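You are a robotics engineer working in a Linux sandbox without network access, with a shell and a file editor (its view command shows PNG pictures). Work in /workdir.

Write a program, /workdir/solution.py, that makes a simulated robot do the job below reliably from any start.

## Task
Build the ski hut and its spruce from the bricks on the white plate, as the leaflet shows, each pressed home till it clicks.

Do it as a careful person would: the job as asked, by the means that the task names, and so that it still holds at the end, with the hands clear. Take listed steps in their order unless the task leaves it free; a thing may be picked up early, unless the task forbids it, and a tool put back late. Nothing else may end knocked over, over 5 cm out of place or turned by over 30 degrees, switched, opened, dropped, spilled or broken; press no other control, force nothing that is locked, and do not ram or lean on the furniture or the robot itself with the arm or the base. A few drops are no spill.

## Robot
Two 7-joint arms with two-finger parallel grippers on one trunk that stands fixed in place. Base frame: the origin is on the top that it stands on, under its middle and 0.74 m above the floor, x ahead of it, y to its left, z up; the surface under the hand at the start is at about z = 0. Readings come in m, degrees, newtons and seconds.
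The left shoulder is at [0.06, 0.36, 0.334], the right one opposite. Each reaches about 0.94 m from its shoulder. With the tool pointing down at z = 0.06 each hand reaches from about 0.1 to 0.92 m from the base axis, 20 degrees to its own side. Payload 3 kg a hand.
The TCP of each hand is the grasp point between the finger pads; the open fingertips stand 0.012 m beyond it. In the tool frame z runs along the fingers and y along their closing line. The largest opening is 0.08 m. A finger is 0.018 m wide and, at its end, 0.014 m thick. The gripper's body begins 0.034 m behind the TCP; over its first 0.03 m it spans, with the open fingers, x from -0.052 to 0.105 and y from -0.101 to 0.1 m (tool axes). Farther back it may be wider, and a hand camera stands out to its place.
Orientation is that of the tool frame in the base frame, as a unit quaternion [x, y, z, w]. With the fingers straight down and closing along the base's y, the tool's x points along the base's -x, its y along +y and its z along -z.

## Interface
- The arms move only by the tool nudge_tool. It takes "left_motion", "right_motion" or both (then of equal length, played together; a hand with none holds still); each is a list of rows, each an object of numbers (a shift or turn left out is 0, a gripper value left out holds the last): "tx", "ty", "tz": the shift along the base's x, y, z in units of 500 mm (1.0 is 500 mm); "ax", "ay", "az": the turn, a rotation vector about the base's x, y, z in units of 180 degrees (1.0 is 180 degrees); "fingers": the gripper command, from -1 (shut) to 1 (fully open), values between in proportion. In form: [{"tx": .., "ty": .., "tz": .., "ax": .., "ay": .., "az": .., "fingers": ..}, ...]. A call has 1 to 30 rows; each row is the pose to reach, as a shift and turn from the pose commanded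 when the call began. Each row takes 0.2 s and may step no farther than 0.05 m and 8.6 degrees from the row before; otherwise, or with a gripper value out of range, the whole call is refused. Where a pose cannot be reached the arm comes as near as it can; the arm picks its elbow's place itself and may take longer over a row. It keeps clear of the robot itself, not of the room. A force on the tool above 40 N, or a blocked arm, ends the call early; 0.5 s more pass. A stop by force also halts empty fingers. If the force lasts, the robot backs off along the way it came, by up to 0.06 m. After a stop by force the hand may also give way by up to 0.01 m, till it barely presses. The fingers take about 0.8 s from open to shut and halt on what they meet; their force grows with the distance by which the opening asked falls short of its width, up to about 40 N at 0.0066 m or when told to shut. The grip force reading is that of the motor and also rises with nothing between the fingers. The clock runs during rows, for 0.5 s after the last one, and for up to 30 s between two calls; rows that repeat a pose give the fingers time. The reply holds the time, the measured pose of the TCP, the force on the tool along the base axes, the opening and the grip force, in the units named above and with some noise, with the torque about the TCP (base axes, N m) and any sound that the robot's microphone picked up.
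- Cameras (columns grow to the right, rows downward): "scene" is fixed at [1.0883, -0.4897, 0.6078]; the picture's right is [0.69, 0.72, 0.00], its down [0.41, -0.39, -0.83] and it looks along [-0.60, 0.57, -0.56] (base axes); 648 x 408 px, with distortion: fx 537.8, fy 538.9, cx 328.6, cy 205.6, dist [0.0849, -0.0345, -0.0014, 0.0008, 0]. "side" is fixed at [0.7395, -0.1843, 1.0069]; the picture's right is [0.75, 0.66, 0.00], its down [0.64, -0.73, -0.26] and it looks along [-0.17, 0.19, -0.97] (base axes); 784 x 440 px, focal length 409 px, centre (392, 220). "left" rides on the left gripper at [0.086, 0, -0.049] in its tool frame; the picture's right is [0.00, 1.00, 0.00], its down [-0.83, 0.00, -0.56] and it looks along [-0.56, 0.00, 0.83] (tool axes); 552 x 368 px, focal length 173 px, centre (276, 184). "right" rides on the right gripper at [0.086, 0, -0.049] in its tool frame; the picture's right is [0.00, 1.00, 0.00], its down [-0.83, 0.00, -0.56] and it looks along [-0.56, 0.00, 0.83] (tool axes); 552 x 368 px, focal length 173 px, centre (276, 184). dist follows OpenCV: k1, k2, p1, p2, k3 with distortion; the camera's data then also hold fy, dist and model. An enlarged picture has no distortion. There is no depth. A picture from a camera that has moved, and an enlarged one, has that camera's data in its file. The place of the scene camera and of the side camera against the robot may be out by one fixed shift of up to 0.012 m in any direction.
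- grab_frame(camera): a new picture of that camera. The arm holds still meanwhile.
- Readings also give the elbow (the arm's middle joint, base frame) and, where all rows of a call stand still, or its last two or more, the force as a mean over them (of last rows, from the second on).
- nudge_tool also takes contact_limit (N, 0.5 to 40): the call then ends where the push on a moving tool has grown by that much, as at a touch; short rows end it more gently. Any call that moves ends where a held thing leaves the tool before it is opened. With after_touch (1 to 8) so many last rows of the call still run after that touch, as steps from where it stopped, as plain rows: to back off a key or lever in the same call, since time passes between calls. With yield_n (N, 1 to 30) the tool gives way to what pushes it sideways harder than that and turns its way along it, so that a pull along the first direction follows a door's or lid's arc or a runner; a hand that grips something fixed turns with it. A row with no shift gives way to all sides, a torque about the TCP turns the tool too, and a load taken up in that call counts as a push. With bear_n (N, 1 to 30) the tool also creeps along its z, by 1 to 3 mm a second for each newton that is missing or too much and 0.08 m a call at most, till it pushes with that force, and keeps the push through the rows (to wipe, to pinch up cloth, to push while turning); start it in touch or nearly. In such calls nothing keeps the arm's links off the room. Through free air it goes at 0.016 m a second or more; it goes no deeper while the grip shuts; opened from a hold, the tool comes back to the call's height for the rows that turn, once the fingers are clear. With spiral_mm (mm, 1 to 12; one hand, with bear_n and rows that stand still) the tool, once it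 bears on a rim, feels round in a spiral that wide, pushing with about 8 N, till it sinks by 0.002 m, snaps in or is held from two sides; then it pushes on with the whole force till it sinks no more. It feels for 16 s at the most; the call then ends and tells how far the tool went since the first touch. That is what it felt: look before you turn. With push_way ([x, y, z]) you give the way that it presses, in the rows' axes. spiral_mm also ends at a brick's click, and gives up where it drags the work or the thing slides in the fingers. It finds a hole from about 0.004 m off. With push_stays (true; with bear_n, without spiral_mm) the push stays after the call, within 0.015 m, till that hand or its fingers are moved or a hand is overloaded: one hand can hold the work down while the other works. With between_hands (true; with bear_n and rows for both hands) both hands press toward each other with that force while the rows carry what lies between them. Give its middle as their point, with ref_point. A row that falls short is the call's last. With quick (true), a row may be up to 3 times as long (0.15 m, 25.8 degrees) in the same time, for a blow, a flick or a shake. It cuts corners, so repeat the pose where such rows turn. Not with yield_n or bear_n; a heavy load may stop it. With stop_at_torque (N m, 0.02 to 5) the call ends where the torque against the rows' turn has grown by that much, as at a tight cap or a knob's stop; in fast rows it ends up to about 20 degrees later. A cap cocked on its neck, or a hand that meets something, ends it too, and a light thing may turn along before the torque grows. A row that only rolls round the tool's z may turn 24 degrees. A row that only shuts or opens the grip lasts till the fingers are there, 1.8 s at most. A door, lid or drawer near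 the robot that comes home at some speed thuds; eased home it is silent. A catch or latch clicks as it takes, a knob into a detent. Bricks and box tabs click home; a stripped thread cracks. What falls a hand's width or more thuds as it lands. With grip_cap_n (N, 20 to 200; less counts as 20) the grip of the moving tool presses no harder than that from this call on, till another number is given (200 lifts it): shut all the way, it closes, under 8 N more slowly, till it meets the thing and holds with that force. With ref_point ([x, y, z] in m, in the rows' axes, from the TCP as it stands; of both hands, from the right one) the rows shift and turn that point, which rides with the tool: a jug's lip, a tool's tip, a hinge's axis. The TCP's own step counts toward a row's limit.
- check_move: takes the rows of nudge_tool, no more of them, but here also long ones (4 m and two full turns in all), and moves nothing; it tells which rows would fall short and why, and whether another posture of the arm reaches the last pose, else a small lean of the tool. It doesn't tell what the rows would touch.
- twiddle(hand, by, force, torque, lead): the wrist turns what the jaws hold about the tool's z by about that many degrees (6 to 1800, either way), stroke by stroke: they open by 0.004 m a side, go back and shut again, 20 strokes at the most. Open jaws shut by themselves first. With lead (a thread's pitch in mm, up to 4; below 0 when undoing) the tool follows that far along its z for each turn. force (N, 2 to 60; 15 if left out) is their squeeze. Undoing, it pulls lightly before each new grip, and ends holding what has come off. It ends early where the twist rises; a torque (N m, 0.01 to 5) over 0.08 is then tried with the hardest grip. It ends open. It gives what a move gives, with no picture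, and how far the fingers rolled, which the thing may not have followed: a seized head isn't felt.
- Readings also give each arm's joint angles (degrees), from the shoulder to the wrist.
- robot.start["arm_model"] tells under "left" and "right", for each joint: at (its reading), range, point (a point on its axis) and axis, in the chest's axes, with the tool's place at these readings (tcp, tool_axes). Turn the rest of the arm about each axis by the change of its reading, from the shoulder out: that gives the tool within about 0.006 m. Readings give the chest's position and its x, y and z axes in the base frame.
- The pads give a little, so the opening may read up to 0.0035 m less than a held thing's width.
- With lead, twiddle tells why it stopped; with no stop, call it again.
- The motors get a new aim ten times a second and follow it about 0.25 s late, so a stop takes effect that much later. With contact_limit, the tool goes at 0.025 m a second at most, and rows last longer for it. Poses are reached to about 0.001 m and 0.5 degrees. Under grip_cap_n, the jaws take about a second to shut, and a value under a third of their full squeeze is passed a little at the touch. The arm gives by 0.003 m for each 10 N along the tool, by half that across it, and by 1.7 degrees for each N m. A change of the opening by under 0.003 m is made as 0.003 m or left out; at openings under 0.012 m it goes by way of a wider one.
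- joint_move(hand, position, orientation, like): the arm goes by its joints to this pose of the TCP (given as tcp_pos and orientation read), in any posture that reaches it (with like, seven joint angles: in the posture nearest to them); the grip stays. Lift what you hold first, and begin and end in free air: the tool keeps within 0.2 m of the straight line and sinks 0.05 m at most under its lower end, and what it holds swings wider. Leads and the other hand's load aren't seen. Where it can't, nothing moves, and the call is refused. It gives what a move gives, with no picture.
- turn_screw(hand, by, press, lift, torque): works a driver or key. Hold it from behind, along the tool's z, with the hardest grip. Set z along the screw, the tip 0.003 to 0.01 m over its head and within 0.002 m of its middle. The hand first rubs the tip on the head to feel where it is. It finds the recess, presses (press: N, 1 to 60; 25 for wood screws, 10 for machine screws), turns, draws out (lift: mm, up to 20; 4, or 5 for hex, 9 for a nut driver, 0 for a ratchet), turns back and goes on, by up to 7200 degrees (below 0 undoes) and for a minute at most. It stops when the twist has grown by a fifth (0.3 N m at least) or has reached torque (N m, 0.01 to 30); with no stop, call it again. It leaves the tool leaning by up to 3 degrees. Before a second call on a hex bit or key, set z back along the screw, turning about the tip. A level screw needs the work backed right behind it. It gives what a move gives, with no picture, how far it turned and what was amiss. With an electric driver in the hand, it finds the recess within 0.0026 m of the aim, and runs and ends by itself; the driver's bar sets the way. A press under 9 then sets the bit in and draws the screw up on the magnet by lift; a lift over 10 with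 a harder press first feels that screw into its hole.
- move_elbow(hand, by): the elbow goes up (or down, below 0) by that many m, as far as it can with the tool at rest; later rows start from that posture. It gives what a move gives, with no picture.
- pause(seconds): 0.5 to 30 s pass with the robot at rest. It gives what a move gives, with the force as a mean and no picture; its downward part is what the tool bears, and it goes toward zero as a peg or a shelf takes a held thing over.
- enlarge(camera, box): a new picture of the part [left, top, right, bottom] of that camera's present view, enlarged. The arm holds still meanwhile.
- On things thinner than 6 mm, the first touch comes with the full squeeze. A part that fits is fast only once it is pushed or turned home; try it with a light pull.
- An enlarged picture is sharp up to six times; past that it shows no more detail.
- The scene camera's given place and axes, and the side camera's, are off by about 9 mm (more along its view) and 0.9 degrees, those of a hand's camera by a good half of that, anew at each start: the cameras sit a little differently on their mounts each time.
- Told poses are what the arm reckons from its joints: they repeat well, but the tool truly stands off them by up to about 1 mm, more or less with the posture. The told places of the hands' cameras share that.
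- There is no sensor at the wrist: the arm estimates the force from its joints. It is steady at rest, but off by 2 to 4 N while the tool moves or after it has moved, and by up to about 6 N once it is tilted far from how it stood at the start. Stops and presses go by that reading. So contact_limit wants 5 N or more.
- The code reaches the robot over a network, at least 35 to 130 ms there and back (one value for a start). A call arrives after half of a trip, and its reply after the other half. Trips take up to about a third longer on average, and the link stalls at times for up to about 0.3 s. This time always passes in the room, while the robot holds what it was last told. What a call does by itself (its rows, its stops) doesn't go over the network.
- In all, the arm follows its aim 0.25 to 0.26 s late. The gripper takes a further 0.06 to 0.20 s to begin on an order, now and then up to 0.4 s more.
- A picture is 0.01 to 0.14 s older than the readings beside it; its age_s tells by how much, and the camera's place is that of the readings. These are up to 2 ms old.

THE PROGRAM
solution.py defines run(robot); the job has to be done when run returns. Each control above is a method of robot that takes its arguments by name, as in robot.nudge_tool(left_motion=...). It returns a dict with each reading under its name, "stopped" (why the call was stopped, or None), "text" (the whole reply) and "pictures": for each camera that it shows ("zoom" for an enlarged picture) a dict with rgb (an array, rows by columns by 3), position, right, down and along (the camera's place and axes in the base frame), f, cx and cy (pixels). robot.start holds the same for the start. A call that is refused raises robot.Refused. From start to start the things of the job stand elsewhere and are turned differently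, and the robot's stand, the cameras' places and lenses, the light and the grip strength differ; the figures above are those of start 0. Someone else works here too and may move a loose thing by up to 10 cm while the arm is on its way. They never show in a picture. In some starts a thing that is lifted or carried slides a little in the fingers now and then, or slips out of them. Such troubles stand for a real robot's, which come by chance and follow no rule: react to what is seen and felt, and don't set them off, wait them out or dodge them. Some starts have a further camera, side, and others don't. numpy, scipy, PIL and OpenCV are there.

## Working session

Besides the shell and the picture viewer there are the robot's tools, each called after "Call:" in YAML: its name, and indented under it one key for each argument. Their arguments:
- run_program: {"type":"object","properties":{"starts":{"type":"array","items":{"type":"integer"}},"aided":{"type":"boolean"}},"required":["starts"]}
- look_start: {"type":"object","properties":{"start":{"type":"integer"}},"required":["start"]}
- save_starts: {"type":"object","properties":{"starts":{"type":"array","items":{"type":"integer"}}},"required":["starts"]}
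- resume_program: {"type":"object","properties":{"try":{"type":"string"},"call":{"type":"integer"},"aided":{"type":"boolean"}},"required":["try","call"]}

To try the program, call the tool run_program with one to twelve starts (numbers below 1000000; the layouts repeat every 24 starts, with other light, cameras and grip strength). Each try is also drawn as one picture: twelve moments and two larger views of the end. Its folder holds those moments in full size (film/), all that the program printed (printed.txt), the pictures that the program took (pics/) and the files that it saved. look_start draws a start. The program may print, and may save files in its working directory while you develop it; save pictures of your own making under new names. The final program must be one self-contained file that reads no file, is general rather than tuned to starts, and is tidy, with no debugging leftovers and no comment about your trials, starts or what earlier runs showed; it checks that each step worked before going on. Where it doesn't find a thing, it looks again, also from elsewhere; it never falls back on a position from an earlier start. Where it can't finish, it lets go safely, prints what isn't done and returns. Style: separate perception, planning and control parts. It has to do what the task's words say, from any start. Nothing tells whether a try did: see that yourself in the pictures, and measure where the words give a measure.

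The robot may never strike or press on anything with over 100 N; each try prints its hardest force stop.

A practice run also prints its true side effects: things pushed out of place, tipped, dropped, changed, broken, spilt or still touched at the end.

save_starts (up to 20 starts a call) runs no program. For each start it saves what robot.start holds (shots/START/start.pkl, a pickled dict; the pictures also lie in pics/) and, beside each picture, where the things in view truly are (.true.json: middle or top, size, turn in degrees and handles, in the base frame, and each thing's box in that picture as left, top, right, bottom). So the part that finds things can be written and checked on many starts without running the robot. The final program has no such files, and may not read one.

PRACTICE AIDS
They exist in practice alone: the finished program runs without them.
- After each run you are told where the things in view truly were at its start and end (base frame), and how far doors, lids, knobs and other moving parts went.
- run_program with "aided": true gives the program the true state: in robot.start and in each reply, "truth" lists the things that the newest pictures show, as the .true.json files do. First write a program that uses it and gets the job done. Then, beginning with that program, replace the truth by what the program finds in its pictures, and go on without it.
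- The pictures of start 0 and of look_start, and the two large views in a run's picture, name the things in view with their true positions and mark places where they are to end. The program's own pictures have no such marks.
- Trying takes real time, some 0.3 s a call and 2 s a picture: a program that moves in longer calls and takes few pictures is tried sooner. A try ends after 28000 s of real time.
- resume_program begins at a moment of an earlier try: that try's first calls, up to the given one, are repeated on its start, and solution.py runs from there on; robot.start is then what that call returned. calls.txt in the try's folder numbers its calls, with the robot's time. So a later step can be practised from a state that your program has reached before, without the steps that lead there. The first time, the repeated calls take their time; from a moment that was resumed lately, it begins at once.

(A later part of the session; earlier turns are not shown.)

```bash
cd /workdir && cat src/c1_view.py src/c3_bricks.py
```

```text
# ======================================================================================
# Perception: pictures and the fitting of wire models
# ======================================================================================

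def camera_pose(picture):
    """The camera's frame as the robot tells it: x right, y down, z along the view."""
    camera = np.eye(4)
    axes = np.array([picture["right"], picture["down"], picture["along"]], float).T
    camera[:3, :3] = Rotation.from_matrix(axes).as_matrix()
    camera[:3, 3] = picture["position"]
    return camera


class View:
    """A picture, its pinhole camera, and the blocks of the robot's own hand that screen part of it."""

    def __init__(self, rgb, camera, focal, centre, screens=()):
        self.rgb, self.camera, self.focal, self.centre = rgb, camera, focal, np.array(centre, float)
        self.screens = list(screens)
        self.size = np.array(rgb.shape[1::-1])
        self._tensor = None

    @staticmethod
    def of(picture, correction=np.eye(4), screens=()):
        rgb, focal = np.ascontiguousarray(picture["rgb"], np.uint8), picture["f"]
        centre = np.array([picture["cx"], picture["cy"]]) - 0.5
        if "dist" in picture:
            ideal = np.array([[focal, 0, centre[0]], [0, focal, centre[1]], [0, 0, 1]])
            real = ideal.copy()
            real[1, 1] = picture.get("fy", focal)
            rgb = cv2.undistort(rgb, real, np.array(picture["dist"], float), None, ideal)
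        return View(rgb, camera_pose(picture) @ correction, focal, centre, screens)

    @property
    def eye(self):
        return self.camera[:3, 3]

    def project(self, points):
        local = (np.asarray(points) - self.eye) @ self.camera[:3, :3]
        return self.centre + self.focal * local[..., :2] / np.maximum(local[..., 2:], 1e-4)

    def shows(self, points, border=2):
        pixels = self.project(points)
        return ((pixels >= border) & (pixels <= self.size - 1 - border)).all(-1)

    def pixel_size(self, point):
        """How wide a pixel is at that point."""
        return (point - self.eye) @ self.camera[:3, 2] / self.focal

    def flatten(self, corner, across, down, size):
        """The picture laid onto a plane, given by its first pixel and the steps to the next ones."""
        lens = np.array([[self.focal, 0, self.centre[0]], [0, self.focal, self.centre[1]], [0, 0, 1]])
        mapping = lens @ self.camera[:3, :3].T @ np.array([across, down, corner - self.eye]).T
        return cv2.warpPerspective(self.rgb, mapping, tuple(int(n) for n in size),
                                   flags=cv2.INTER_LINEAR | cv2.WARP_INVERSE_MAP, borderMode=cv2.BORDER_REPLICATE)

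    def from_above(self, middle, half, pixel):
        """The view turned to look straight down, with the level of `middle` at a true scale."""
        count = 2 * np.ceil(np.broadcast_to(half, 2) / pixel).astype(int) + 1
        corner = middle + np.array([-(count[0] // 2), count[1] // 2, 0]) * pixel
        rgb = self.flatten(corner, (pixel, 0, 0), (0, -pixel, 0), count)
        centre = (self.eye - corner)[:2] * (1, -1) / pixel
        return View(rgb, pose(self.eye, (math.pi, 0, 0)), (self.eye[2] - middle[2]) / pixel, centre)

    def on_level(self, pixels, level):
        pixels = np.asarray(pixels, float)
        rays = np.concatenate([(pixels - self.centre) / self.focal, np.ones(pixels.shape[:-1] + (1,))], -1)
        rays = rays @ self.camera[:3, :3].T
        return self.eye + rays * (level - self.eye[2]) / rays[..., 2:]

    @property
    def tensor(self):
        """Products of the colour gradients (xx, xy, yy), in units of the picture's grain."""
        if self._tensor is None:
            image = cv2.GaussianBlur(self.rgb.astype(np.float32), (0, 0), 0.8)
            gx, gy = (cv2.Scharr(image, -1, dx, 1 - dx, scale=1 / 32) for dx in (1, 0))
            tensor = np.stack([(gx * gx).sum(2), (gx * gy).sum(2), (gy * gy).sum(2)], 2)
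            grain = np.percentile((tensor[..., 0] + tensor[..., 2])[::3, ::3], 35)
            self._tensor = tensor / np.float32(np.clip(grain, 0.4, 6.0))
        return self._tensor


def edge_strength(tensor, normal):
    """How strongly the colour changes along the normals, and how strongly across them."""
    nx, ny = normal[..., 0], normal[..., 1]
    through = np.maximum(tensor[..., 0] * nx * nx + 2 * tensor[..., 1] * nx * ny + tensor[..., 2] * ny * ny, 0)
    return np.sqrt(through), np.sqrt(np.maximum(tensor[..., 0] + tensor[..., 2] - through, 0))


def edge_credit(through, across):
    """0 to 1: how clearly there is an edge that runs the expected way."""
    excess = np.maximum(through - 1.5 * across - 1.0, 0)
    return excess / (excess + 2.5)


@dataclass
class Wire:
    """Sample points of a model's visible edges, in the model's frame."""
    points: np.ndarray
    ways: np.ndarray
    on_stud: np.ndarray
    owner: np.ndarray

    @staticmethod
    def of(model, frame, view, screens=(), spacing=1.6 * MM):
        """`model` is a list of bricks in `frame`; `screens` are bricks or blocks that may hide it."""
        eye = apply(invert(frame), view.eye)
        pieces = []
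        for index, brick in enumerate(model):
            points, ways, on_stud = brick.shape.wire(apply(invert(brick.pose), eye), spacing)
            pieces.append((apply(brick.pose, points), ways @ brick.pose[:3, :3].T, on_stud,
                           np.full(len(points), index)))
        wire = Wire(*(np.concatenate(column) for column in zip(*pieces)))
        steep = np.abs((unit(wire.points - eye) * wire.ways).sum(1)) < 0.94
        wire = wire.only(steep & view.shows(apply(frame, wire.points), border=4))
        for screen in [*model, *(screen.moved(invert(frame)) for screen in [*screens, *view.screens])]:
            wire = wire.only(~hides(screen, eye, wire.points))
        return wire

    def only(self, chosen):
        return Wire(self.points[chosen], self.ways[chosen], self.on_stud[chosen], self.owner[chosen])

    def draw(self, frame, view):
        """Where the points fall in the view, and the edges' normals there."""
        pixels = view.project(apply(frame, self.points))
        along = unit(view.project(apply(frame, self.points + 0.1 * MM * self.ways)) - pixels)
        return pixels, along[:, ::-1] * (1, -1)


def hides(screen, eye, points):
    if isinstance(screen, Box):
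        return screen.hides(eye, points)
    inward = invert(screen.pose)
    return screen.shape.hides(apply(inward, eye), apply(inward, points))


def nearest_edges(view, pixels, normals, reach):
    """For each pixel, the offset along its normal to the likeliest edge, and that edge's credit."""
    span = int(math.ceil(reach)) + 1
    steps = np.arange(-span, span + 1)
    spots = (pixels[:, None] + normals[:, None] * steps[:, None]).astype(np.float32)
    through, across = edge_strength(cv2.remap(view.tensor, spots, None, cv2.INTER_LINEAR), normals[:, None])
    before, here, after = through[:, :-2], through[:, 1:-1], through[:, 2:]
    credit = edge_credit(here, across[:, 1:-1]) * ((here >= before) & (here > after))
    offset = steps[1:-1] + 0.5 * (after - before) / np.maximum(2 * here - before - after, 1e-6)
    best = (credit * here ** 0.3 * np.exp(-np.minimum((offset / reach) ** 2, 9))).argmax(1)
    rows = np.arange(len(pixels))
    return np.clip(offset[rows, best], -span, span), credit[rows, best]


def pixel_slopes(view, points, normals):
    """How far each point's picture moves along its normal as the point moves in space."""
    local = (points - view.eye) @ view.camera[:3, :3]
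    depth = local[:, 2:]
    slopes = np.hstack([normals, -(normals * local[:, :2]).sum(1, keepdims=True) / depth])
    return (slopes * view.focal / depth) @ view.camera[:3, :3].T


@dataclass
class Fit:
    pose: np.ndarray
    wire: Wire
    support: np.ndarray         # for each point of the wire, 0 to 1: how well the picture bears it out

    def share(self, chosen=slice(None)):
        return float(self.support[chosen].mean()) if self.support[chosen].size else 0.0

    @property
    def quality(self):
        return (self.share(self.wire.on_stud) + self.share(~self.wire.on_stud)) / 2


ON_TABLE = np.array([1.0, 1.0, 1.5 * MM, 0.2 * DEG, 0.2 * DEG, 9.0])


def refine(view, model, start, screens=(), freedom=ON_TABLE, reaches=(1.6, 1.2, 0.8, 0.6, 0.45, 0.35), axes=np.eye(3)):
    """Moves the model from `start` onto the picture's edges.

    `freedom` is the spread that its shifts along and turns about `axes` may have; `reaches` are
    the distances in mm within which edges are sought, round by round.
    """
    frame, moved = start.copy(), np.zeros(6)
    scale = view.pixel_size(start[:3, 3])
    for turn, reach in enumerate(reaches):
        if turn in (0, 3):
            wire = Wire.of(model, frame, view, screens, spacing=max(1.6 * MM, 3 * scale))
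            if len(wire.points) < 12:
                return Fit(frame, wire, np.zeros(len(wire.points)))
        reach = max(reach * MM / scale, 1.3)
        pixels, normals = wire.draw(frame, view)
        offset, credit = nearest_edges(view, pixels, normals, reach)
        points = apply(frame, wire.points)
        slopes = pixel_slopes(view, points, normals)
        slopes = np.hstack([slopes @ axes, np.cross(points - frame[:3, 3], slopes) @ axes])
        step = np.zeros(6)
        for _ in range(4):
            weight = 0.3 * credit / (1 + ((offset - slopes @ step) / (0.45 * reach)) ** 2) ** 2
            step = np.linalg.solve(slopes.T @ (slopes * weight[:, None]) + np.diag(freedom ** -2),
                                   slopes.T @ (weight * offset) - moved * freedom ** -2)
        moved += step
        frame[:3, 3] += axes @ step[:3]
        frame[:3, :3] = pose(rotvec=axes @ step[3:])[:3, :3] @ frame[:3, :3]
    return Fit(frame, wire, support_of(view, wire, frame))


def support_of(view, wire, frame):
    if not len(wire.points):
        return np.zeros(0)
    tolerance = max(0.45 * MM / view.pixel_size(frame[:3, 3]), 1.2)
    offset, credit = nearest_edges(view, *wire.draw(frame, view), tolerance)
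    return np.minimum(1.6 * credit, 1) * np.exp(-(offset / tolerance) ** 4)


class EdgeMaps:
    """A view's edges, sorted by direction and spread a little, for trying many places at once."""
    BINS = 12

    def __init__(self, view, spread=1.0):
        self.view = view
        angles = np.arange(self.BINS) * math.pi / self.BINS
        self.maps = []
        for angle in angles:
            normal = np.array([math.cos(angle), math.sin(angle)], np.float32)
            credit = cv2.GaussianBlur(edge_credit(*edge_strength(view.tensor, normal)), (0, 0), spread)
            self.maps.append(credit - 0.6 * cv2.blur(credit, (9, 9)))

    def best_shift(self, wire, frame, reach):
        """The shift of the wire's picture, within `reach` pixels, that meets most edges, and its score."""
        pixels, normals = wire.draw(frame, self.view)
        bins = np.rint(np.arctan2(normals[:, 1], normals[:, 0]) * self.BINS / math.pi).astype(int) % self.BINS
        corner = np.rint(pixels).astype(int) - reach
        inside = ((corner >= 0) & (corner + 2 * reach < self.view.size)).all(1)
        scores = np.zeros((2, 2 * reach + 1, 2 * reach + 1), np.float32)
        for (x, y), direction, group in zip(corner[inside], bins[inside], wire.on_stud[inside].astype(int)):
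            scores[group] += self.maps[direction][y:y + 2 * reach + 1, x:x + 2 * reach + 1]
        counts = np.maximum(np.bincount(wire.on_stud, minlength=2), 20)
        total = scores[0] / counts[0] + scores[1] / counts[1]
        y, x = np.unravel_index(total.argmax(), total.shape)
        return np.array([x - reach, y - reach]), float(total[y, x])


def search(view, model, guesses, reach, screens=(), pixel=0.7 * MM, keep=1):
    """Slides each guessed pose over the level by up to `reach`; gives the best as (score, pose)."""
    corners = np.concatenate([brick.bulk.moved(guess).corners() for brick in model for guess in guesses])
    middle = (corners.min(0) + corners.max(0)) / 2
    if view.eye[2] < corners[:, 2].max() + 5 * MM:
        middle[2] = corners[:, 2].min()
    shadow = view.on_level(view.project(corners), middle[2])
    half = np.minimum(np.abs(shadow - middle).max(0)[:2], 0.16) + reach + 4 * MM
    maps = EdgeMaps(view.from_above(middle, half, pixel))
    found = []
    for guess in guesses:
        wire = Wire.of(model, guess, view, screens, spacing=3 * MM)
        shift, score = maps.best_shift(wire, guess, int(reach / pixel))
        found.append((score, shifted(guess, (shift[0] * pixel, -shift[1] * pixel, 0))))
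    return sorted(found, key=lambda entry: -entry[0])[:keep]


# ======================================================================================
# Perception: finding and naming the bricks
# ======================================================================================

KINDS = {(seat.shape, seat.colour) for seat in SEATS}
TRUSTED = 0.5               # the least quality of a fit that is taken for a brick


def log_colour(rgb):
    """Brightness, redness and blueness, on a scale where a change of the light is a shift."""
    r, g, b = np.moveaxis(np.log(np.asarray(rgb, np.float32) + 6), -1, 0)
    return np.stack([(r + g + b) / 3, r - g, b - g], -1)


class TableMap:
    """A wide picture laid onto the table: where something lies that hasn't the wood's colour."""
    CELL = 2.5 * MM

    def __init__(self, view, screens):
        middle, half = np.array([*view.eye[:2], 0.01]), min(0.55, 1.45 * view.eye[2] + 0.05)
        self.view = view.from_above(middle, half, self.CELL)
        free = np.repeat(np.uint8(255) * ~outline(view, [*screens, *view.screens], grow=2)[..., None], 3, 2)
        free[[0, -1]] = free[:, [0, -1]] = 0
        self.seen = View(free, view.camera, view.focal, view.centre).from_above(middle, half, self.CELL).rgb[..., 0] > 250
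        self.colour = log_colour(cv2.GaussianBlur(self.view.rgb, (0, 0), 0.8))
        self.wood = self._wood()
        light, tint = self.colour[..., 0], np.linalg.norm(self.colour[..., 1:] - self.wood[1:], axis=2)
        rough = cv2.blur(np.abs(light - cv2.GaussianBlur(light, (0, 0), 2)), (5, 5))
        wooden = np.float32(self.seen & (tint < 0.085) & (rough < 0.035) & (light < self.wood[0] + 0.55))
        weight = cv2.blur(wooden, (71, 71))
        ground = (cv2.blur(self.colour * wooden[..., None], (71, 71)) + 0.01 * self.wood) / (weight[..., None] + 0.01)
        self.contrast = self.colour - ground
        self.on_table = cv2.blur(wooden, (37, 37)) > 0.33 * np.maximum(cv2.blur(np.float32(self.seen), (37, 37)), 0.4)
        odd = np.hypot(np.linalg.norm(self.contrast[..., 1:], axis=2) / 0.1, np.maximum(self.contrast[..., 0], 0) / 0.5)
        self.odd = self.seen & (odd > 1)
        self.untried = np.ones(odd.shape, np.uint8)

    def _wood(self):
        """The commonest dull yellow colour."""
        colours = self.colour[self.seen]
        edges = np.arange(-0.6, 0.61, 0.02)
        counts = ndimage.gaussian_filter(np.histogram2d(colours[:, 1], colours[:, 2], (edges, edges))[0], 2)
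        expected = np.exp(-((grid(edges[:-1], edges[:-1]) - (0.08, -0.24)) ** 2).sum(1) / 0.15 ** 2 / 2)
        tint = grid(edges[:-1], edges[:-1])[(counts.ravel() * expected).argmax()] + 0.01
        alike = colours[np.linalg.norm(colours[:, 1:] - tint, axis=1) < 0.08]
        return np.median(alike, 0) if len(alike) else np.array([5.0, *tint])

    def is_bare(self, brick):
        """Whether the map shows nothing but wood where the brick should be."""
        patch = outline(self.view, [brick])
        return patch.sum() > 60 and self.seen[patch].mean() > 0.9 and self.odd[patch].mean() < 0.2

    def explain(self, solids):
        self.odd &= ~outline(self.view, solids, grow=3)

    def next_spot(self):
        """The middle of the next patch that could be a brick, which is then struck off; or None."""
        odd, seen = np.float32(self.odd), np.float32(self.seen)
        share = cv2.blur(odd, (11, 11)) - 1.3 * cv2.blur(odd, (41, 41)) / np.maximum(cv2.blur(seen, (41, 41)), 0.1)
        _, peak, _, pixel = cv2.minMaxLoc(cv2.GaussianBlur(share, (0, 0), 1.5) * self.on_table * self.untried)
        if peak < 0.3:
            return None
        cv2.circle(self.untried, pixel, 9, 0, -1)
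        return self.view.on_level(pixel, 0.01)

    def plate_guesses(self):
        """Poses of pale patches with about the plate's size, the likeliest first."""
        pale = self.seen & (self.contrast @ (1 / 0.4, -1 / 0.25, 1 / 0.12) > 0.8)
        pale = cv2.morphologyEx(np.uint8(pale), cv2.MORPH_CLOSE, np.ones((5, 5), np.uint8))
        pale = cv2.morphologyEx(pale, cv2.MORPH_OPEN, cv2.getStructuringElement(cv2.MORPH_ELLIPSE, (17, 17)))
        guesses = []
        for contour in cv2.findContours(pale, cv2.RETR_EXTERNAL, cv2.CHAIN_APPROX_NONE)[0]:
            middle, size, angle = cv2.minAreaRect(contour)
            misfit = np.abs(np.sort(size)[::-1] * self.CELL - 2 * BASE.half).sum()
            if misfit < 0.07:
                yaw = -(angle + (0 if size[0] > size[1] else 90)) * DEG
                guesses.append((misfit, flat_pose(*self.view.on_level(middle, 0.01)[:2], yaw)))
        return [guess for _, guess in sorted(guesses, key=lambda entry: entry[0])]


def colour_of(view, brick, screens=()):
    """The name of the brick's colour, judged against the wood round it."""
    inside = ndimage.binary_erosion(outline(view, [brick]), iterations=2) & ~outline(view, screens)
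    margin = int(0.02 / view.pixel_size(brick.pose[:3, 3]))
    around = outline(view, [brick], margin) & ~outline(view, [brick, *screens], margin // 4)
    if inside.sum() < 20 or around.sum() < 20:
        return None
    colours = log_colour(view.rgb[inside]) - np.median(log_colour(view.rgb[around]), 0)
    vivid = np.linalg.norm(colours[:, 1:] - (-0.08, 0.24), axis=1)
    light, red, blue = np.median(colours[vivid >= np.median(vivid)], 0)
    if red < -0.4:
        return "green"
    if red > 0.75:
        return "red"
    if blue < -0.45:
        return "yellow"
    if red > 0.08:
        return "brown"
    return "white" if brick.shape is FLAT else "grey"


def identify(view, spot, screens=(), shapes=SHAPES, reach=0.016):
    """The upright brick that lies near the spot, with the quality of its fit; (None, 0) if there is none."""
    best = None, 0.0
    for shape in shapes:
        model = [Brick(shape, "", np.eye(4))]
        guesses = [flat_pose(*spot[:2], yaw) for yaw in np.arange(0, 360 / shape.turns, 7.5) * DEG]
        for _, guess in search(view, model, guesses, reach + (0.016 if shape is LONG else 0), screens, keep=3):
            fit = refine(view, model, guess, screens)
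            quality = fit.quality + (0.04 if shape is LONG else 0)
            if quality > max(best[1], TRUSTED):
                brick = Brick(shape, "", flat_pose(*fit.pose[:2, 3], yaw_of(fit.pose)))
                brick.colour = colour_of(view, Brick(shape, "", fit.pose), screens)
                if (shape, brick.colour) in KINDS:
                    best = brick, quality
    return best


def locate(view, model, guess, reach, swing, screens=(), freedom=ON_TABLE):
    """The best fit of the model within `reach` of the guess and turned by `swing` at most."""
    radius = max(np.linalg.norm(brick.bulk.corners()[:, :2], axis=1).max() for brick in model)
    count = math.ceil(swing * radius / (2 * MM))
    guesses = [guess @ flat_pose(0, 0, yaw) for yaw in np.linspace(-swing, swing, 2 * count + 1)]
    fits = [refine(view, model, start, screens, freedom)
            for _, start in search(view, model, guesses, reach, screens, keep=3)]
    return max(fits, key=lambda fit: fit.quality)


def calibrate(sightings, plate):
    """The error of a hand camera's mount, the plate's pose and the misfit that is left.

    Each sighting is the camera's pose as told, and the plate's pose as seen in the camera's frame.
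    """
    corners = grid(*[(-h, h) for h in BASE.half], [PLATE_HEIGHT])

    def misfits(x):
        for camera, seen in sightings:
            a = apply(invert(camera @ pose(x[:3], x[3:6])) @ flat_pose(*x[6:]), corners)
            b = apply(seen, corners)
            yield (a[:, :2] / a[:, 2:] * b[:, 2:] - b[:, :2]).ravel() / (1 + 30 * b[0, 2] ** 2)

    def residuals(x):
        return np.concatenate([x[:3] / (6 * MM), x[3:6] / (0.8 * DEG), *(m / (0.2 * MM) for m in misfits(x))])

    start = [0, 0, 0, 0, 0, 0, *plate[:2, 3], yaw_of(plate)]
    x = least_squares(residuals, start, loss="soft_l1", x_scale=[MM] * 3 + [0.01] * 3 + [MM, MM, 0.01]).x
    return pose(x[:3], x[3:6]), flat_pose(*x[6:]), max(np.abs(m).max() for m in misfits(x))
```

```bash
cd /workdir && cat src/d_kin.py src/e_plan.py
```

```text
# ======================================================================================
# Planning: the arms' kinematics and their shape
# ======================================================================================

TIP = 12 * MM               # how far the fingertips stand beyond the TCP
CAMERA_PLACE = (0.086, 0.0, -0.049)
HAND_BLOCKS = [             # the gripper's body, its front block and the camera, in the tool frame
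    Box.between((-0.024, -0.102, -0.060), (0.024, 0.102, -0.035)),
    Box.between((-0.033, -0.104, -0.105), (0.033, 0.104, -0.060)),
    Box.between((-0.053, -0.018, -0.080), (-0.020, 0.018, -0.034)),
    Box.between((0.065, -0.024, -0.085), (0.106, 0.024, -0.034)),
    Box.between((0.020, -0.012, -0.105), (0.085, 0.012, -0.055)),
]


def finger_blocks(opening):
    """The two fingers' tips and shanks, in the tool frame."""
    blocks = []
    for mirror in (np.eye(4), pose(rotvec=(0, 0, math.pi))):
        inner = opening / 2
        blocks.append(Box.between((-0.009, inner, -0.010), (0.009, inner + 0.014, TIP), mirror))
        blocks.append(Box.between((-0.0105, inner + 0.006, -0.036), (0.0105, inner + 0.027, -0.008), mirror))
    return blocks


def surface_points(blocks, spacing):
    """Points on the faces of the blocks."""
    points = []
    for block in blocks:
        lattice = grid(*[np.linspace(-h, h, math.ceil(2 * h / spacing) + 1) for h in block.half])
        points.append(apply(block.pose, lattice[np.isclose(np.abs(lattice), block.half).any(1)]))
    return np.concatenate(points)


HAND_POINTS = surface_points(HAND_BLOCKS, 0.018)


class Chain:
    """One arm's joints, from the model that the robot gives. All methods work on batches."""

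    def __init__(self, model, chest):
        self.rest = np.radians(model["at"])
        self.low, self.high = np.radians(model["range"]).T
        self.points = apply(chest, model["point"])
        self.axes = unit(np.array(model["axis"]) @ chest[:3, :3].T)
        self.tool = np.eye(4)
        self.tool[:3, :3] = Rotation.from_matrix(np.array(model["tool_axes"]).T).as_matrix()
        self.tool[:3, 3] = model["tcp"]
        self.tool = chest @ self.tool
        self.shoulder = self.points[1]
        self.sense = np.sign(self.axes[0, 2])
        self.ball_link, self.ball_centre, self.ball_radius = self._balls()

    def _balls(self):
        """Balls that cover the links at the model's rest posture."""
        shoulder, upper, elbow, wrist, flange = self.points[[1, 2, 3, 4, 6]]
        fore = self.axes[4] * np.sign(self.axes[4] @ (wrist - elbow))
        root = wrist - fore * (fore @ (wrist - elbow))
        side = self.sense * self.axes[5]
        pod = self.tool[:3, :3] @ np.array([-1.0, -self.sense, 0.0]) / math.sqrt(2)
        ahead = self.tool[:3, 2]
        balls = [(0, shoulder + s * self.axes[1], 0.062) for s in (-0.07, 0, 0.07)]
        balls += [(0, shoulder + s * self.axes[1] - (0, 0, 0.07), 0.056) for s in (-0.035, 0.035)]
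        balls += [(1, shoulder + t * (upper - shoulder), 0.065) for t in (0.25, 0.45, 0.65, 0.85)]
        balls += [(2, elbow + s * self.axes[3], 0.062) for s in (-0.055, 0, 0.055)]
        balls += [(3, root + t * fore, 0.063) for t in (0.06, 0.12, 0.18)]
        balls += [(4, wrist - t * fore + s * side, r) for t, s, r in
                  ((0.16, 0.055, 0.045), (0.11, 0.08, 0.038), (0.06, 0.085, 0.042), (0, 0.08, 0.052))]
        balls += [(5, wrist + s * side, 0.056) for s in (-0.005, 0.03)]
        balls += [(5, flange - t * ahead, 0.052) for t in (0.15, 0.11, 0.07)]
        balls += [(6, flange - 0.025 * ahead + t * pod, r) for t, r in ((0, 0.048), (0.06, 0.036))]
        link, centre, radius = zip(*balls)
        return np.array(link), np.array(centre), np.array(radius)

    def _motions(self, joints):
        """How each link has moved from the rest posture: array of (batch, 7, 4, 4)."""
        turns = (np.atleast_2d(joints) - self.rest)[..., None] * self.axes
        steps = np.zeros(turns.shape[:2] + (4, 4))
        steps[..., :3, :3] = Rotation.from_rotvec(turns.reshape(-1, 3)).as_matrix().reshape(-1, 7, 3, 3)
        steps[..., :3, 3] = self.points - np.einsum("njab,jb->nja", steps[..., :3, :3], self.points)
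        steps[..., 3, 3] = 1
        for j in range(1, 7):
            steps[:, j] = steps[:, j - 1] @ steps[:, j]
        return steps

    def forward(self, joints):
        return self._motions(joints)[:, 6] @ self.tool

    def balls(self, joints):
        motions = self._motions(joints)[:, self.ball_link]
        return np.einsum("nkab,kb->nka", motions[..., :3, :3], self.ball_centre) + motions[..., :3, 3]

    def _guess(self, tools):
        """A posture with the arm in one upright plane and the hand turned about as wanted."""
        wrist = tools[:, :3, 3] - 0.207 * tools[:, :3, 2] - self.shoulder
        heading = np.arctan2(wrist[:, 1], wrist[:, 0])
        out = np.hypot(wrist[:, 0], wrist[:, 1]) - 0.088
        span = np.clip(np.hypot(out, wrist[:, 2]), 0.22, 0.70)
        upper, fore = 0.3266, 0.3928
        bend = np.arccos((span ** 2 - upper ** 2 - fore ** 2) / (2 * upper * fore)) + 26.8 * DEG
        lean = (np.arctan2(out, wrist[:, 2]) - 14.6 * DEG
                - np.arccos((span ** 2 + upper ** 2 - fore ** 2) / (2 * span * upper)))
        turn = np.arctan2(-tools[:, 0, 1], tools[:, 1, 1])
        roll = self.sense * (heading - turn)
        middle = (self.low[6] + self.high[6]) / 2
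        roll = (roll - middle + math.pi) % (2 * math.pi) - math.pi + middle
        zero = np.zeros(len(tools))
        return np.stack([self.sense * heading, lean, zero, bend, zero,
                         math.pi - lean - bend, roll], 1)

    def solve(self, tools, seed=None):
        """Joint angles for the tool poses, with the third joint at zero or as in `seed`, and which are sound."""
        tools = np.asarray(tools).reshape(-1, 4, 4)
        joints = self._guess(tools) if seed is None else np.broadcast_to(seed, (len(tools), 7)).copy()
        free = np.array([1, 1, 0, 1, 1, 1, 1])
        for _ in range(14):
            motions = self._motions(joints)
            now = motions[:, 6] @ self.tool
            error = np.hstack([tools[:, :3, 3] - now[:, :3, 3],
                               0.3 * rotvec_of(tools[:, :3, :3] @ now[:, :3, :3].transpose(0, 2, 1))])
            miss = np.linalg.norm(error, axis=1)
            if miss.max() < 0.05 * MM:
                break
            axes = np.einsum("njab,jb->nja", motions[..., :3, :3], self.axes)
            points = np.einsum("njab,jb->nja", motions[..., :3, :3], self.points) + motions[..., :3, 3]
            slopes = np.concatenate([np.cross(axes, now[:, None, :3, 3] - points), 0.3 * axes], 2) * free[:, None]
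            normal = slopes.transpose(0, 2, 1) @ slopes + 2e-5 * np.eye(6)
            step = (slopes @ np.linalg.solve(normal, error[..., None]))[..., 0]
            joints += step / np.maximum(1, np.abs(step).max(1, keepdims=True) / 0.35)
            joints[:, 3] = np.maximum(joints[:, 3], 30 * DEG)
        margin = 5 * DEG
        inside = ((joints > self.low + margin) & (joints < self.high - margin)).all(1)
        return joints, inside & (miss < 0.5 * MM) & (joints[:, 3] > 36 * DEG)


def chest_pose(reading):
    chest = np.eye(4)
    chest[:3, :3] = np.array(reading["chest axes"]).T
    chest[:3, 3] = reading["chest position"]
    return chest


# ======================================================================================
# Planning: clearance and paths
# ======================================================================================

ROW_SHIFT, ROW_TURN = 0.04, 7.5 * DEG       # the longest step of one row
TRAVEL_HEIGHTS = (0.07, 0.11, 0.16, 0.24, 0.34)
SQUEEZE = 3 * MM                            # how much of the safety margins may be given up in a tight place


def fixtures(chains):
    """The camera mast and the feet of the arms."""
    blocks = [Post.between((-0.062, -0.042, 0), (0.022, 0.042, 0.08)),
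              Box.between((-0.13, -0.03, 0), (0.0, 0.03, 0.09)),
              Box.between((-0.11, -0.025, 0), (-0.01, 0.025, 1.2))]
    for chain in chains:
        foot = flat_pose(*chain.shoulder[:2], 0)
        blocks += [Box.between((-0.155, -0.096, 0), (0.0, 0.096, 0.025), foot),
                   Box.between((-0.155, -0.075, 0), (-0.01, 0.075, 0.14), foot)]
        blocks += [Post.between((-r, -r, 0), (r, r, top), foot) for r, top in ((0.072, 0.04), (0.066, 0.1), (0.059, 0.25))]
    return blocks


class Surroundings:
    """What one arm has to keep clear of: the table, big blocks, the other arm and bricks."""

    def __init__(self, chain, blocks, other_arm, bricks):
        self.chain, self.blocks, self.other_arm = chain, blocks, other_arm
        self.crowns = np.concatenate([np.zeros((0, 3))] + [apply(b.pose, b.shape.crown) for b in bricks])

    def room(self, tools, joints, opening, load=None):
        """The least room beyond the safety margins at any of these poses; `load` is a brick in the tool frame."""
        chain, fingers = self.chain, finger_blocks(opening) + ([load.bulk] if load else [])
        tips = np.concatenate([block.corners() for block in fingers])
        body, tips = (np.einsum("nab,kb->nka", tools[:, :3, :3], p) + tools[:, None, :3, 3]
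                      for p in (HAND_POINTS, tips))
        hand, balls = np.concatenate([body, tips], 1), chain.balls(joints)
        moving, own = chain.ball_link >= 2, chain.ball_link <= 1
        rooms = [math.inf if body[..., 2].min() > 5 * MM else -1]
        for block in self.blocks:
            if block.distance(tools[:, :3, 3]).min() < 0.2:
                rooms.append(block.distance(hand).min() - 7 * MM)
            rooms.append((block.distance(balls[:, moving]) - chain.ball_radius[moving]).min() - 5 * MM)
        rooms.append((apart(hand[:, ::5], balls[:, own]) - chain.ball_radius[own]).min() - 15 * MM)
        centres, radii = self.other_arm
        rooms.append((apart(hand[:, ::5], centres[None]) - radii).min() - 15 * MM)
        rooms.append((apart(balls, centres[None]) - radii - chain.ball_radius[:, None]).min() - 8 * MM)
        for tool, low_body, low_tip in zip(tools, body[..., 2].min(1), tips[..., 2].min(1)):
            away = np.linalg.norm(self.crowns[:, :2] - tool[:2, 3], axis=1)
            for blocks, low, span, margin in ((HAND_BLOCKS, low_body, 0.17, 5 * MM), (fingers, low_tip, 0.09, 0.6 * MM)):
                points = self.crowns[(away < span) & (self.crowns[:, 2] > low - 0.02)]
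                if len(points):
                    points = apply(invert(tool), points)
                    rooms += [block.distance(points).min() - margin for block in blocks]
        return min(rooms)

    def allows(self, tools, opening, load=None, spare=0.0, seed=None):
        """Whether the arm can follow these poses, one after the other, and keep clear."""
        if not len(tools):
            return True
        joints, sound = self.chain.solve(tools, seed)
        smooth = len(tools) < 2 or np.abs(np.diff(joints, axis=0)).max() < 30 * DEG
        return bool(sound.all() and smooth and self.room(np.array(tools), joints, opening, load) >= spare)

    def swing(self, start, end):
        """The glide between two poses that turns the hand the way round which its last joint allows."""
        (first, last), _ = self.chain.solve([start, end])
        turn = self.chain.sense * ((last[0] - last[6]) - (first[0] - first[6]))
        return glide(start, end, turn + wrapped(heading_of(end) - heading_of(start) - turn))

    def route(self, start, end, opening, load=None, floor=0.0):
        """Legs of poses from `start` to `end`: up, across as low as may be, and down. None if there are none."""
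        def clear(leg, spare):
            inner = [tool for tool in leg if min(np.linalg.norm((tool - other)[:2, 3]) for other in (start, end)) > 0.07]
            return self.allows(leg, opening, load, -SQUEEZE) and self.allows(inner, opening, load, spare)

        lowest = max(floor, (max if load else min)(start[2, 3], end[2, 3]))
        heights = [lowest] + [height for height in TRAVEL_HEIGHTS if height > lowest + 0.02]
        sidesteps = [(reach * math.cos(a), reach * math.sin(a), 0) for reach in (0.11, 0.22) for a in np.arange(8) * 45 * DEG]
        for height, detour in sorted(itertools.product(heights, (False, True)), key=lambda way: way[0] + 0.1 * way[1]):
            a, b = (raised(tool, max(0, height - tool[2, 3])) for tool in (start, end))
            up, down = glide(start, a), glide(b, end)
            if not (clear(up, 0) and clear(down, 0)):
                continue
            vias = [shifted(tool, step) for tool in (a, b) for step in sidesteps] if detour else [a]
            for via in sorted(vias, key=lambda via: gap(a, via)[0] + gap(via, b)[0]):
                across = self.swing(a, via), self.swing(via, b)
                if all(clear(leg, 8 * MM) for leg in sorted(across, key=len)):
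                    return [leg for leg in (up, *across, down) if leg]
        return None


def apart(points, others):
    return np.linalg.norm(points[:, :, None] - others[:, None], axis=-1)


def wrapped(angle):
    return (angle + math.pi) % (2 * math.pi) - math.pi


def tool_pose(position, heading, tilt=0.0, roll=0.0):
    """Fingers down, turned to `heading`; a tilt above zero lifts the camera's side of the hand."""
    return pose(position, (0, 0, heading)) @ pose(rotvec=(roll, tilt, 0)) @ FINGERS_DOWN


def heading_of(tool):
    return math.atan2(-tool[0, 1], tool[1, 1])


def glide(start, end, turn=None):
    """Poses a row apart from `start` (left out) to `end`, turning about the vertical by `turn`."""
    if max(gap(start, end)) < 1e-6:
        return []
    heading = heading_of(start)
    turn = wrapped(heading_of(end) - heading) if turn is None else turn
    first, last = (rotvec_of(flat_pose(0, 0, -heading_of(tool)) @ tool @ invert(FINGERS_DOWN)) for tool in (start, end))
    shift = end[:3, 3] - start[:3, 3]
    count = math.ceil(max(np.linalg.norm(shift) / ROW_SHIFT, math.hypot(turn, np.linalg.norm(last - first)) / ROW_TURN))
    return [pose(start[:3, 3] + t * shift, (0, 0, heading + t * turn)) @ pose(rotvec=first + t * (last - first)) @ FINGERS_DOWN
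            for t in np.arange(1, count + 1) / count]


# ======================================================================================
# Planning: grasps and transfers
# ======================================================================================

PICK_RISE, SEAT_RISE = 0.06, 0.032          # how far from a loose brick, and above a seat, the hand waits and looks
PICK_SLACK, RELEASE_SLACK = 0.014, 0.007    # how much wider than the brick the fingers open
WIDEST = 0.08
SHALLOW_DEPTH = 4.5 * MM
TILTS = np.array([0, 12, -12, 24, -22, 35]) * DEG


@dataclass(eq=False)
class Grasp:
    tool: np.ndarray        # the tool's pose in the brick's frame
    width: float
    cost: float
    hover: float = 0.0      # how far above its seat the brick must be let go; 0 if the grip can press it home
    askew: bool = False     # the fingers aren't square to the brick, which shifts and turns as they shut

    def opening(self, slack):
        return min(WIDEST, self.width + slack)


def square_grasp(shape, degrees, tilt, low, offset, hover=0.0):
    """Fingers that close along the brick's y turned by `degrees`, with their lowest edge `low` above its foot."""
    tool = tool_pose((offset, 0, low + TIP * math.cos(tilt) + 0.009 * abs(math.sin(tilt))), degrees * DEG, tilt)
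    tool = shifted(tool, -0.6 * TIP * tool[:3, 2] * (1, 1, 0))
    width = np.ptp(shape.corners @ tool[:3, 1])
    return Grasp(tool, width, 0.04 * abs(tilt) / DEG + 0.5 * (width > 0.05) + 0.7 * (shape is LONG and offset != 0), hover)


def square_grasps(shape):
    """Ways to hold an upright brick by two opposite walls, the plainest first."""
    grasps = []
    for degrees in range(0, 360, 30 if shape is ROUND else 180 if shape is SLOPE else 90):
        offsets = (-6 * MM,) if shape is SLOPE else (0, -0.014, 0.014) if shape is LONG and degrees % 180 == 0 else (0,)
        for offset in offsets:
            low = 1.2 * MM if shape is FLAT else STUD_HEIGHT + 1.8 * MM
            grasps += [square_grasp(shape, degrees, tilt, low, offset) for tilt in TILTS]
            if shape is not FLAT:
                grasps.append(square_grasp(shape, degrees, 0, shape.height - SHALLOW_DEPTH, offset,
                                           hover=STUD_HEIGHT + SHALLOW_DEPTH + 1.0 * MM))
    return sorted(grasps, key=lambda grasp: grasp.cost)


def askew_grasp(shape, heading, tilt, roll, ahead, aside):
    """Any grip round the brick, as low as the table allows; None if the fingers wouldn't get hold of it."""
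    tool, level = tool_pose((0, 0, 0), heading, tilt, roll), tool_pose((0, 0, 0), heading)
    middle = np.array([-4 * MM if shape is SLOPE else 0, 0, 0])
    tool[:3, 3] = middle + apply(level, (ahead, aside, 0)) - 0.6 * TIP * tool[:3, 2] * (1, 1, 0)
    width = 2 * np.abs((shape.corners - tool[:3, 3]) @ level[:3, 1]).max()
    tips = [apply(tool, block.corners())[:, 2].min() for block in finger_blocks(width + PICK_SLACK)[::2]]
    rise = max(1.5 * MM - min(tips), 6 * MM - apply(tool, HAND_POINTS)[:, 2].min())
    if width > WIDEST - 7 * MM or np.mean(tips) + rise > (2.5 * MM if shape is FLAT else 10 * MM):
        return None
    period = 180 if shape in (LONG, SLOPE) else 90
    off_square = 0 if shape is ROUND else abs((heading / DEG + period / 2) % period - period / 2)
    cost = 1 + 0.02 * off_square + (0.02 * abs(tilt) + 0.1 * abs(roll)) / DEG + (0.1 * abs(ahead) + 0.03 * abs(aside)) / MM
    return Grasp(raised(tool, rise), width, cost, askew=True)


GRASPS = {shape: square_grasps(shape) for shape in SHAPES}
ASKEW_RANGE = np.array([(-180 * DEG, -25 * DEG, -7 * DEG, -8 * MM, -18 * MM), (180 * DEG, 50 * DEG, 7 * DEG, 8 * MM, 18 * MM)])


@dataclass
class Hold:
    """One arm with one grasp at one place."""
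    side: str
    grasp: Grasp
    frame: np.ndarray       # the brick's pose there
    at_seat: bool = False
    room: float = -math.inf
    cost: float = math.inf

    @property
    def tool(self):
        return self.frame @ self.grasp.tool

    @property
    def entry(self):
        """Where the hand waits and looks before it goes in."""
        if self.at_seat:
            return raised(self.tool, SEAT_RISE + self.grasp.hover)
        return shifted(self.tool, PICK_RISE * unit((0, 0, 1) - self.tool[:3, 2]))

    def judged(self, around):
        """Works out the room and the cost; a hold that the arm can't get to keeps an endless cost."""
        chain, tool = around[self.side].chain, raised(self.tool, self.grasp.hover if self.at_seat else 0)
        if np.linalg.norm((tool[:3, 3] - 0.207 * tool[:3, 2] - chain.shoulder)[:2]) > 0.81:
            return self
        tools = np.array([tool, (tool + self.entry) / 2, self.entry])
        joints, sound = chain.solve(tools)
        to_limit = np.minimum(joints - chain.low, chain.high - joints).min()
        if sound.all() and to_limit > 9 * DEG:
            self.room = around[self.side].room(tools, joints, self.grasp.opening(RELEASE_SLACK if self.at_seat else PICK_SLACK))
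            if self.room > (0 if self.at_seat else -SQUEEZE if self.grasp.askew else 1.5 * MM):
                strain = max(0, 1 - to_limit / (30 * DEG)) + max(0, 1 - (joints[:, 3].min() - 36 * DEG) / (25 * DEG))
                self.cost = 0.5 * strain + 0.8 * max(0, 1 - self.room / (12 * MM))
        return self


def feasible(holds):
    return [hold for hold in holds if hold.cost < math.inf]


@dataclass
class Transfer:
    brick: Brick
    take: Hold
    put: Hold
    seat: Brick = None      # None where the brick is only set down on the table


class Planner:
    """Chooses the arm, the grasp and, where one grasp can't do it, a place to set the brick down between."""

    def __init__(self, site):
        self.site, self.random = site, np.random.default_rng(0)
        self.failures = []      # holds that were tried in vain

    def bad_marks(self, hold):
        return sum(hold.side == other.side and np.all(np.less(gap(hold.tool, other.tool), (0.012, 10 * DEG)))
                   for other in self.failures)

    def seat_holds(self, seat, site):
        """The ways to bring a brick to its seat: with a grip that can press it home if there is one."""
        frame, screens, around = site.plate @ seat.pose, [brick.bulk for brick in site.assembly()], site.surroundings()
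        top = apply(raised(frame, 8 * MM), seat.shape.crown)
        for shallow in (False, True):
            holds = feasible(Hold(side, grasp, frame, at_seat=True).judged(around)
                             for side in around for grasp in GRASPS[seat.shape] if bool(grasp.hover) == shallow)
            for hold in holds:
                hidden = np.any([screen.hides(apply(hold.tool, CAMERA_PLACE), top) for screen in screens], 0).mean()
                hold.cost += hold.grasp.cost + 3 * hidden + 0.3 * (hold.side != site.working) + self.bad_marks(hold)
            if holds:
                return sorted(holds, key=lambda hold: hold.cost)
        return []

    def direct(self, brick, puts, around):
        """The ways to take the brick with one of the grasps that suit its seat, as (cost, take, put)."""
        ways = []
        for put in puts:
            if len(ways) > 3 and put.cost > min(way[0] for way in ways):
                break
            for take in feasible(Hold(put.side, put.grasp, frame).judged(around) for frame in brick.shape.alike(brick.pose)):
                distance, turn = gap(take.frame, put.frame)
                if self.bad_marks(take) < 2:
                    ways.append((put.cost + take.cost + distance + 0.1 * turn + self.bad_marks(take), take, put))
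        return sorted(ways, key=lambda way: way[0])

    def passable(self, transfer, around):
        take, put = transfer.take, transfer.put
        load, around = transfer.brick.moved(invert(take.tool)), around[take.side]
        return (around.route(take.entry, put.entry, take.grasp.width, load) is not None and
                around.route(self.site.rest_pose(take.side), take.entry, take.grasp.opening(PICK_SLACK)) is not None)

    def awkward_holds(self, brick, around):
        """A search for any grip on a brick that can't be taken squarely."""
        def merit(hold):
            return min(hold.room, 12 * MM) - (1.5 * hold.grasp.cost + 5 * self.bad_marks(hold)) * MM

        holds = []
        for side in around:
            tried, samples = [], self.random.uniform(*ASKEW_RANGE, (500, 5))
            for spread in (0.12, 0.08, 0.05, 0.03, 0):
                grasps = [askew_grasp(brick.shape, *sample) for sample in samples]
                tried += [(Hold(side, grasp, brick.pose).judged(around), sample) for grasp, sample in zip(grasps, samples) if grasp]
                tried = sorted((entry for entry in tried if entry[0].room > -1), key=lambda entry: -merit(entry[0]))[:12]
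                samples = np.repeat([sample for _, sample in tried], 8, 0).reshape(-1, 5)
                samples += self.random.normal(size=samples.shape) * spread * np.ptp(ASKEW_RANGE, axis=0) * (0.25, 1, 2, 2, 2)
                samples[:, 1:] = samples[:, 1:].clip(*ASKEW_RANGE[:, 1:])
            holds += feasible(hold for hold, _ in tried)
        return sorted(holds, key=merit, reverse=True)

    def relay(self, brick, puts, around, askew):
        """A transfer to a free spot from which one of the `puts`, if there are any, can take the brick on."""
        if askew:
            takes = self.awkward_holds(brick, around)
        else:
            takes = feasible(Hold(side, grasp, brick.pose).judged(around)
                             for side in around for grasp in GRASPS[brick.shape] if not grasp.hover)
            takes = sorted((take for take in takes if self.bad_marks(take) < 2),
                           key=lambda take: take.cost + take.grasp.cost + self.bad_marks(take))
        spots = self.site.free_spots(brick)
        detour = sum(weight * np.linalg.norm(spots - frame[:2, 3], axis=1) for weight, frame in ((1, brick.pose), (1.5, self.site.plate)))
        takes, tries = takes[:5], 0
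        for spot, turn in itertools.product(spots[np.argsort(detour)][:60], np.array([0, 45, -45, 90, -90, 135, -135, 180]) * DEG):
            there = Brick(brick.shape, brick.colour, flat_pose(*spot, yaw_of(brick.pose) + turn))
            for take in takes:
                put = Hold(take.side, take.grasp, there.pose).judged(around)
                if put.cost < 0.4:
                    if not puts or any(onward.cost < 0.4 for _, onward, _ in self.direct(there, puts[:6], around)):
                        if self.passable(Transfer(brick, take, put), around):
                            return Transfer(brick, take, put)
                        takes = takes[1:] + takes[:1]
                        tries += 1
                    break
            if tries > 8:
                break
        return None

    def next_transfer(self, seats):
        """The next transfer that brings one of these seats nearer to being filled, or None."""
        site, options, relays = self.site, [], []
        for seat in seats:
            puts = self.seat_holds(seat, site)
            for brick in (brick for brick in site.loose if puts and brick.like(seat)):
                around = site.surroundings(without=brick)
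                options += [(cost, Transfer(brick, take, put, seat), around) for cost, take, put in self.direct(brick, puts, around)]
                relays.append((brick, puts, around))
        for _, transfer, around in sorted(options, key=lambda option: option[0])[:6]:
            if self.passable(transfer, around):
                return transfer
        return next(filter(None, (self.relay(*relay, askew) for askew in (False, True) for relay in relays)), None)

    def trouble_with(self, plate):
        """How hard the open seats would be to fill with the plate in this pose."""
        site, total = copy.copy(self.site), 0.0
        site.plate, site.loose, site.working = plate, [], None
        for seat in (seat for seat in SEATS if seat not in self.site.built):
            holds = self.seat_holds(seat, site)
            total += holds[0].cost + 3 * bool(holds[0].grasp.hover) if holds else 100
            site.built = site.built + [seat]
        return total
```

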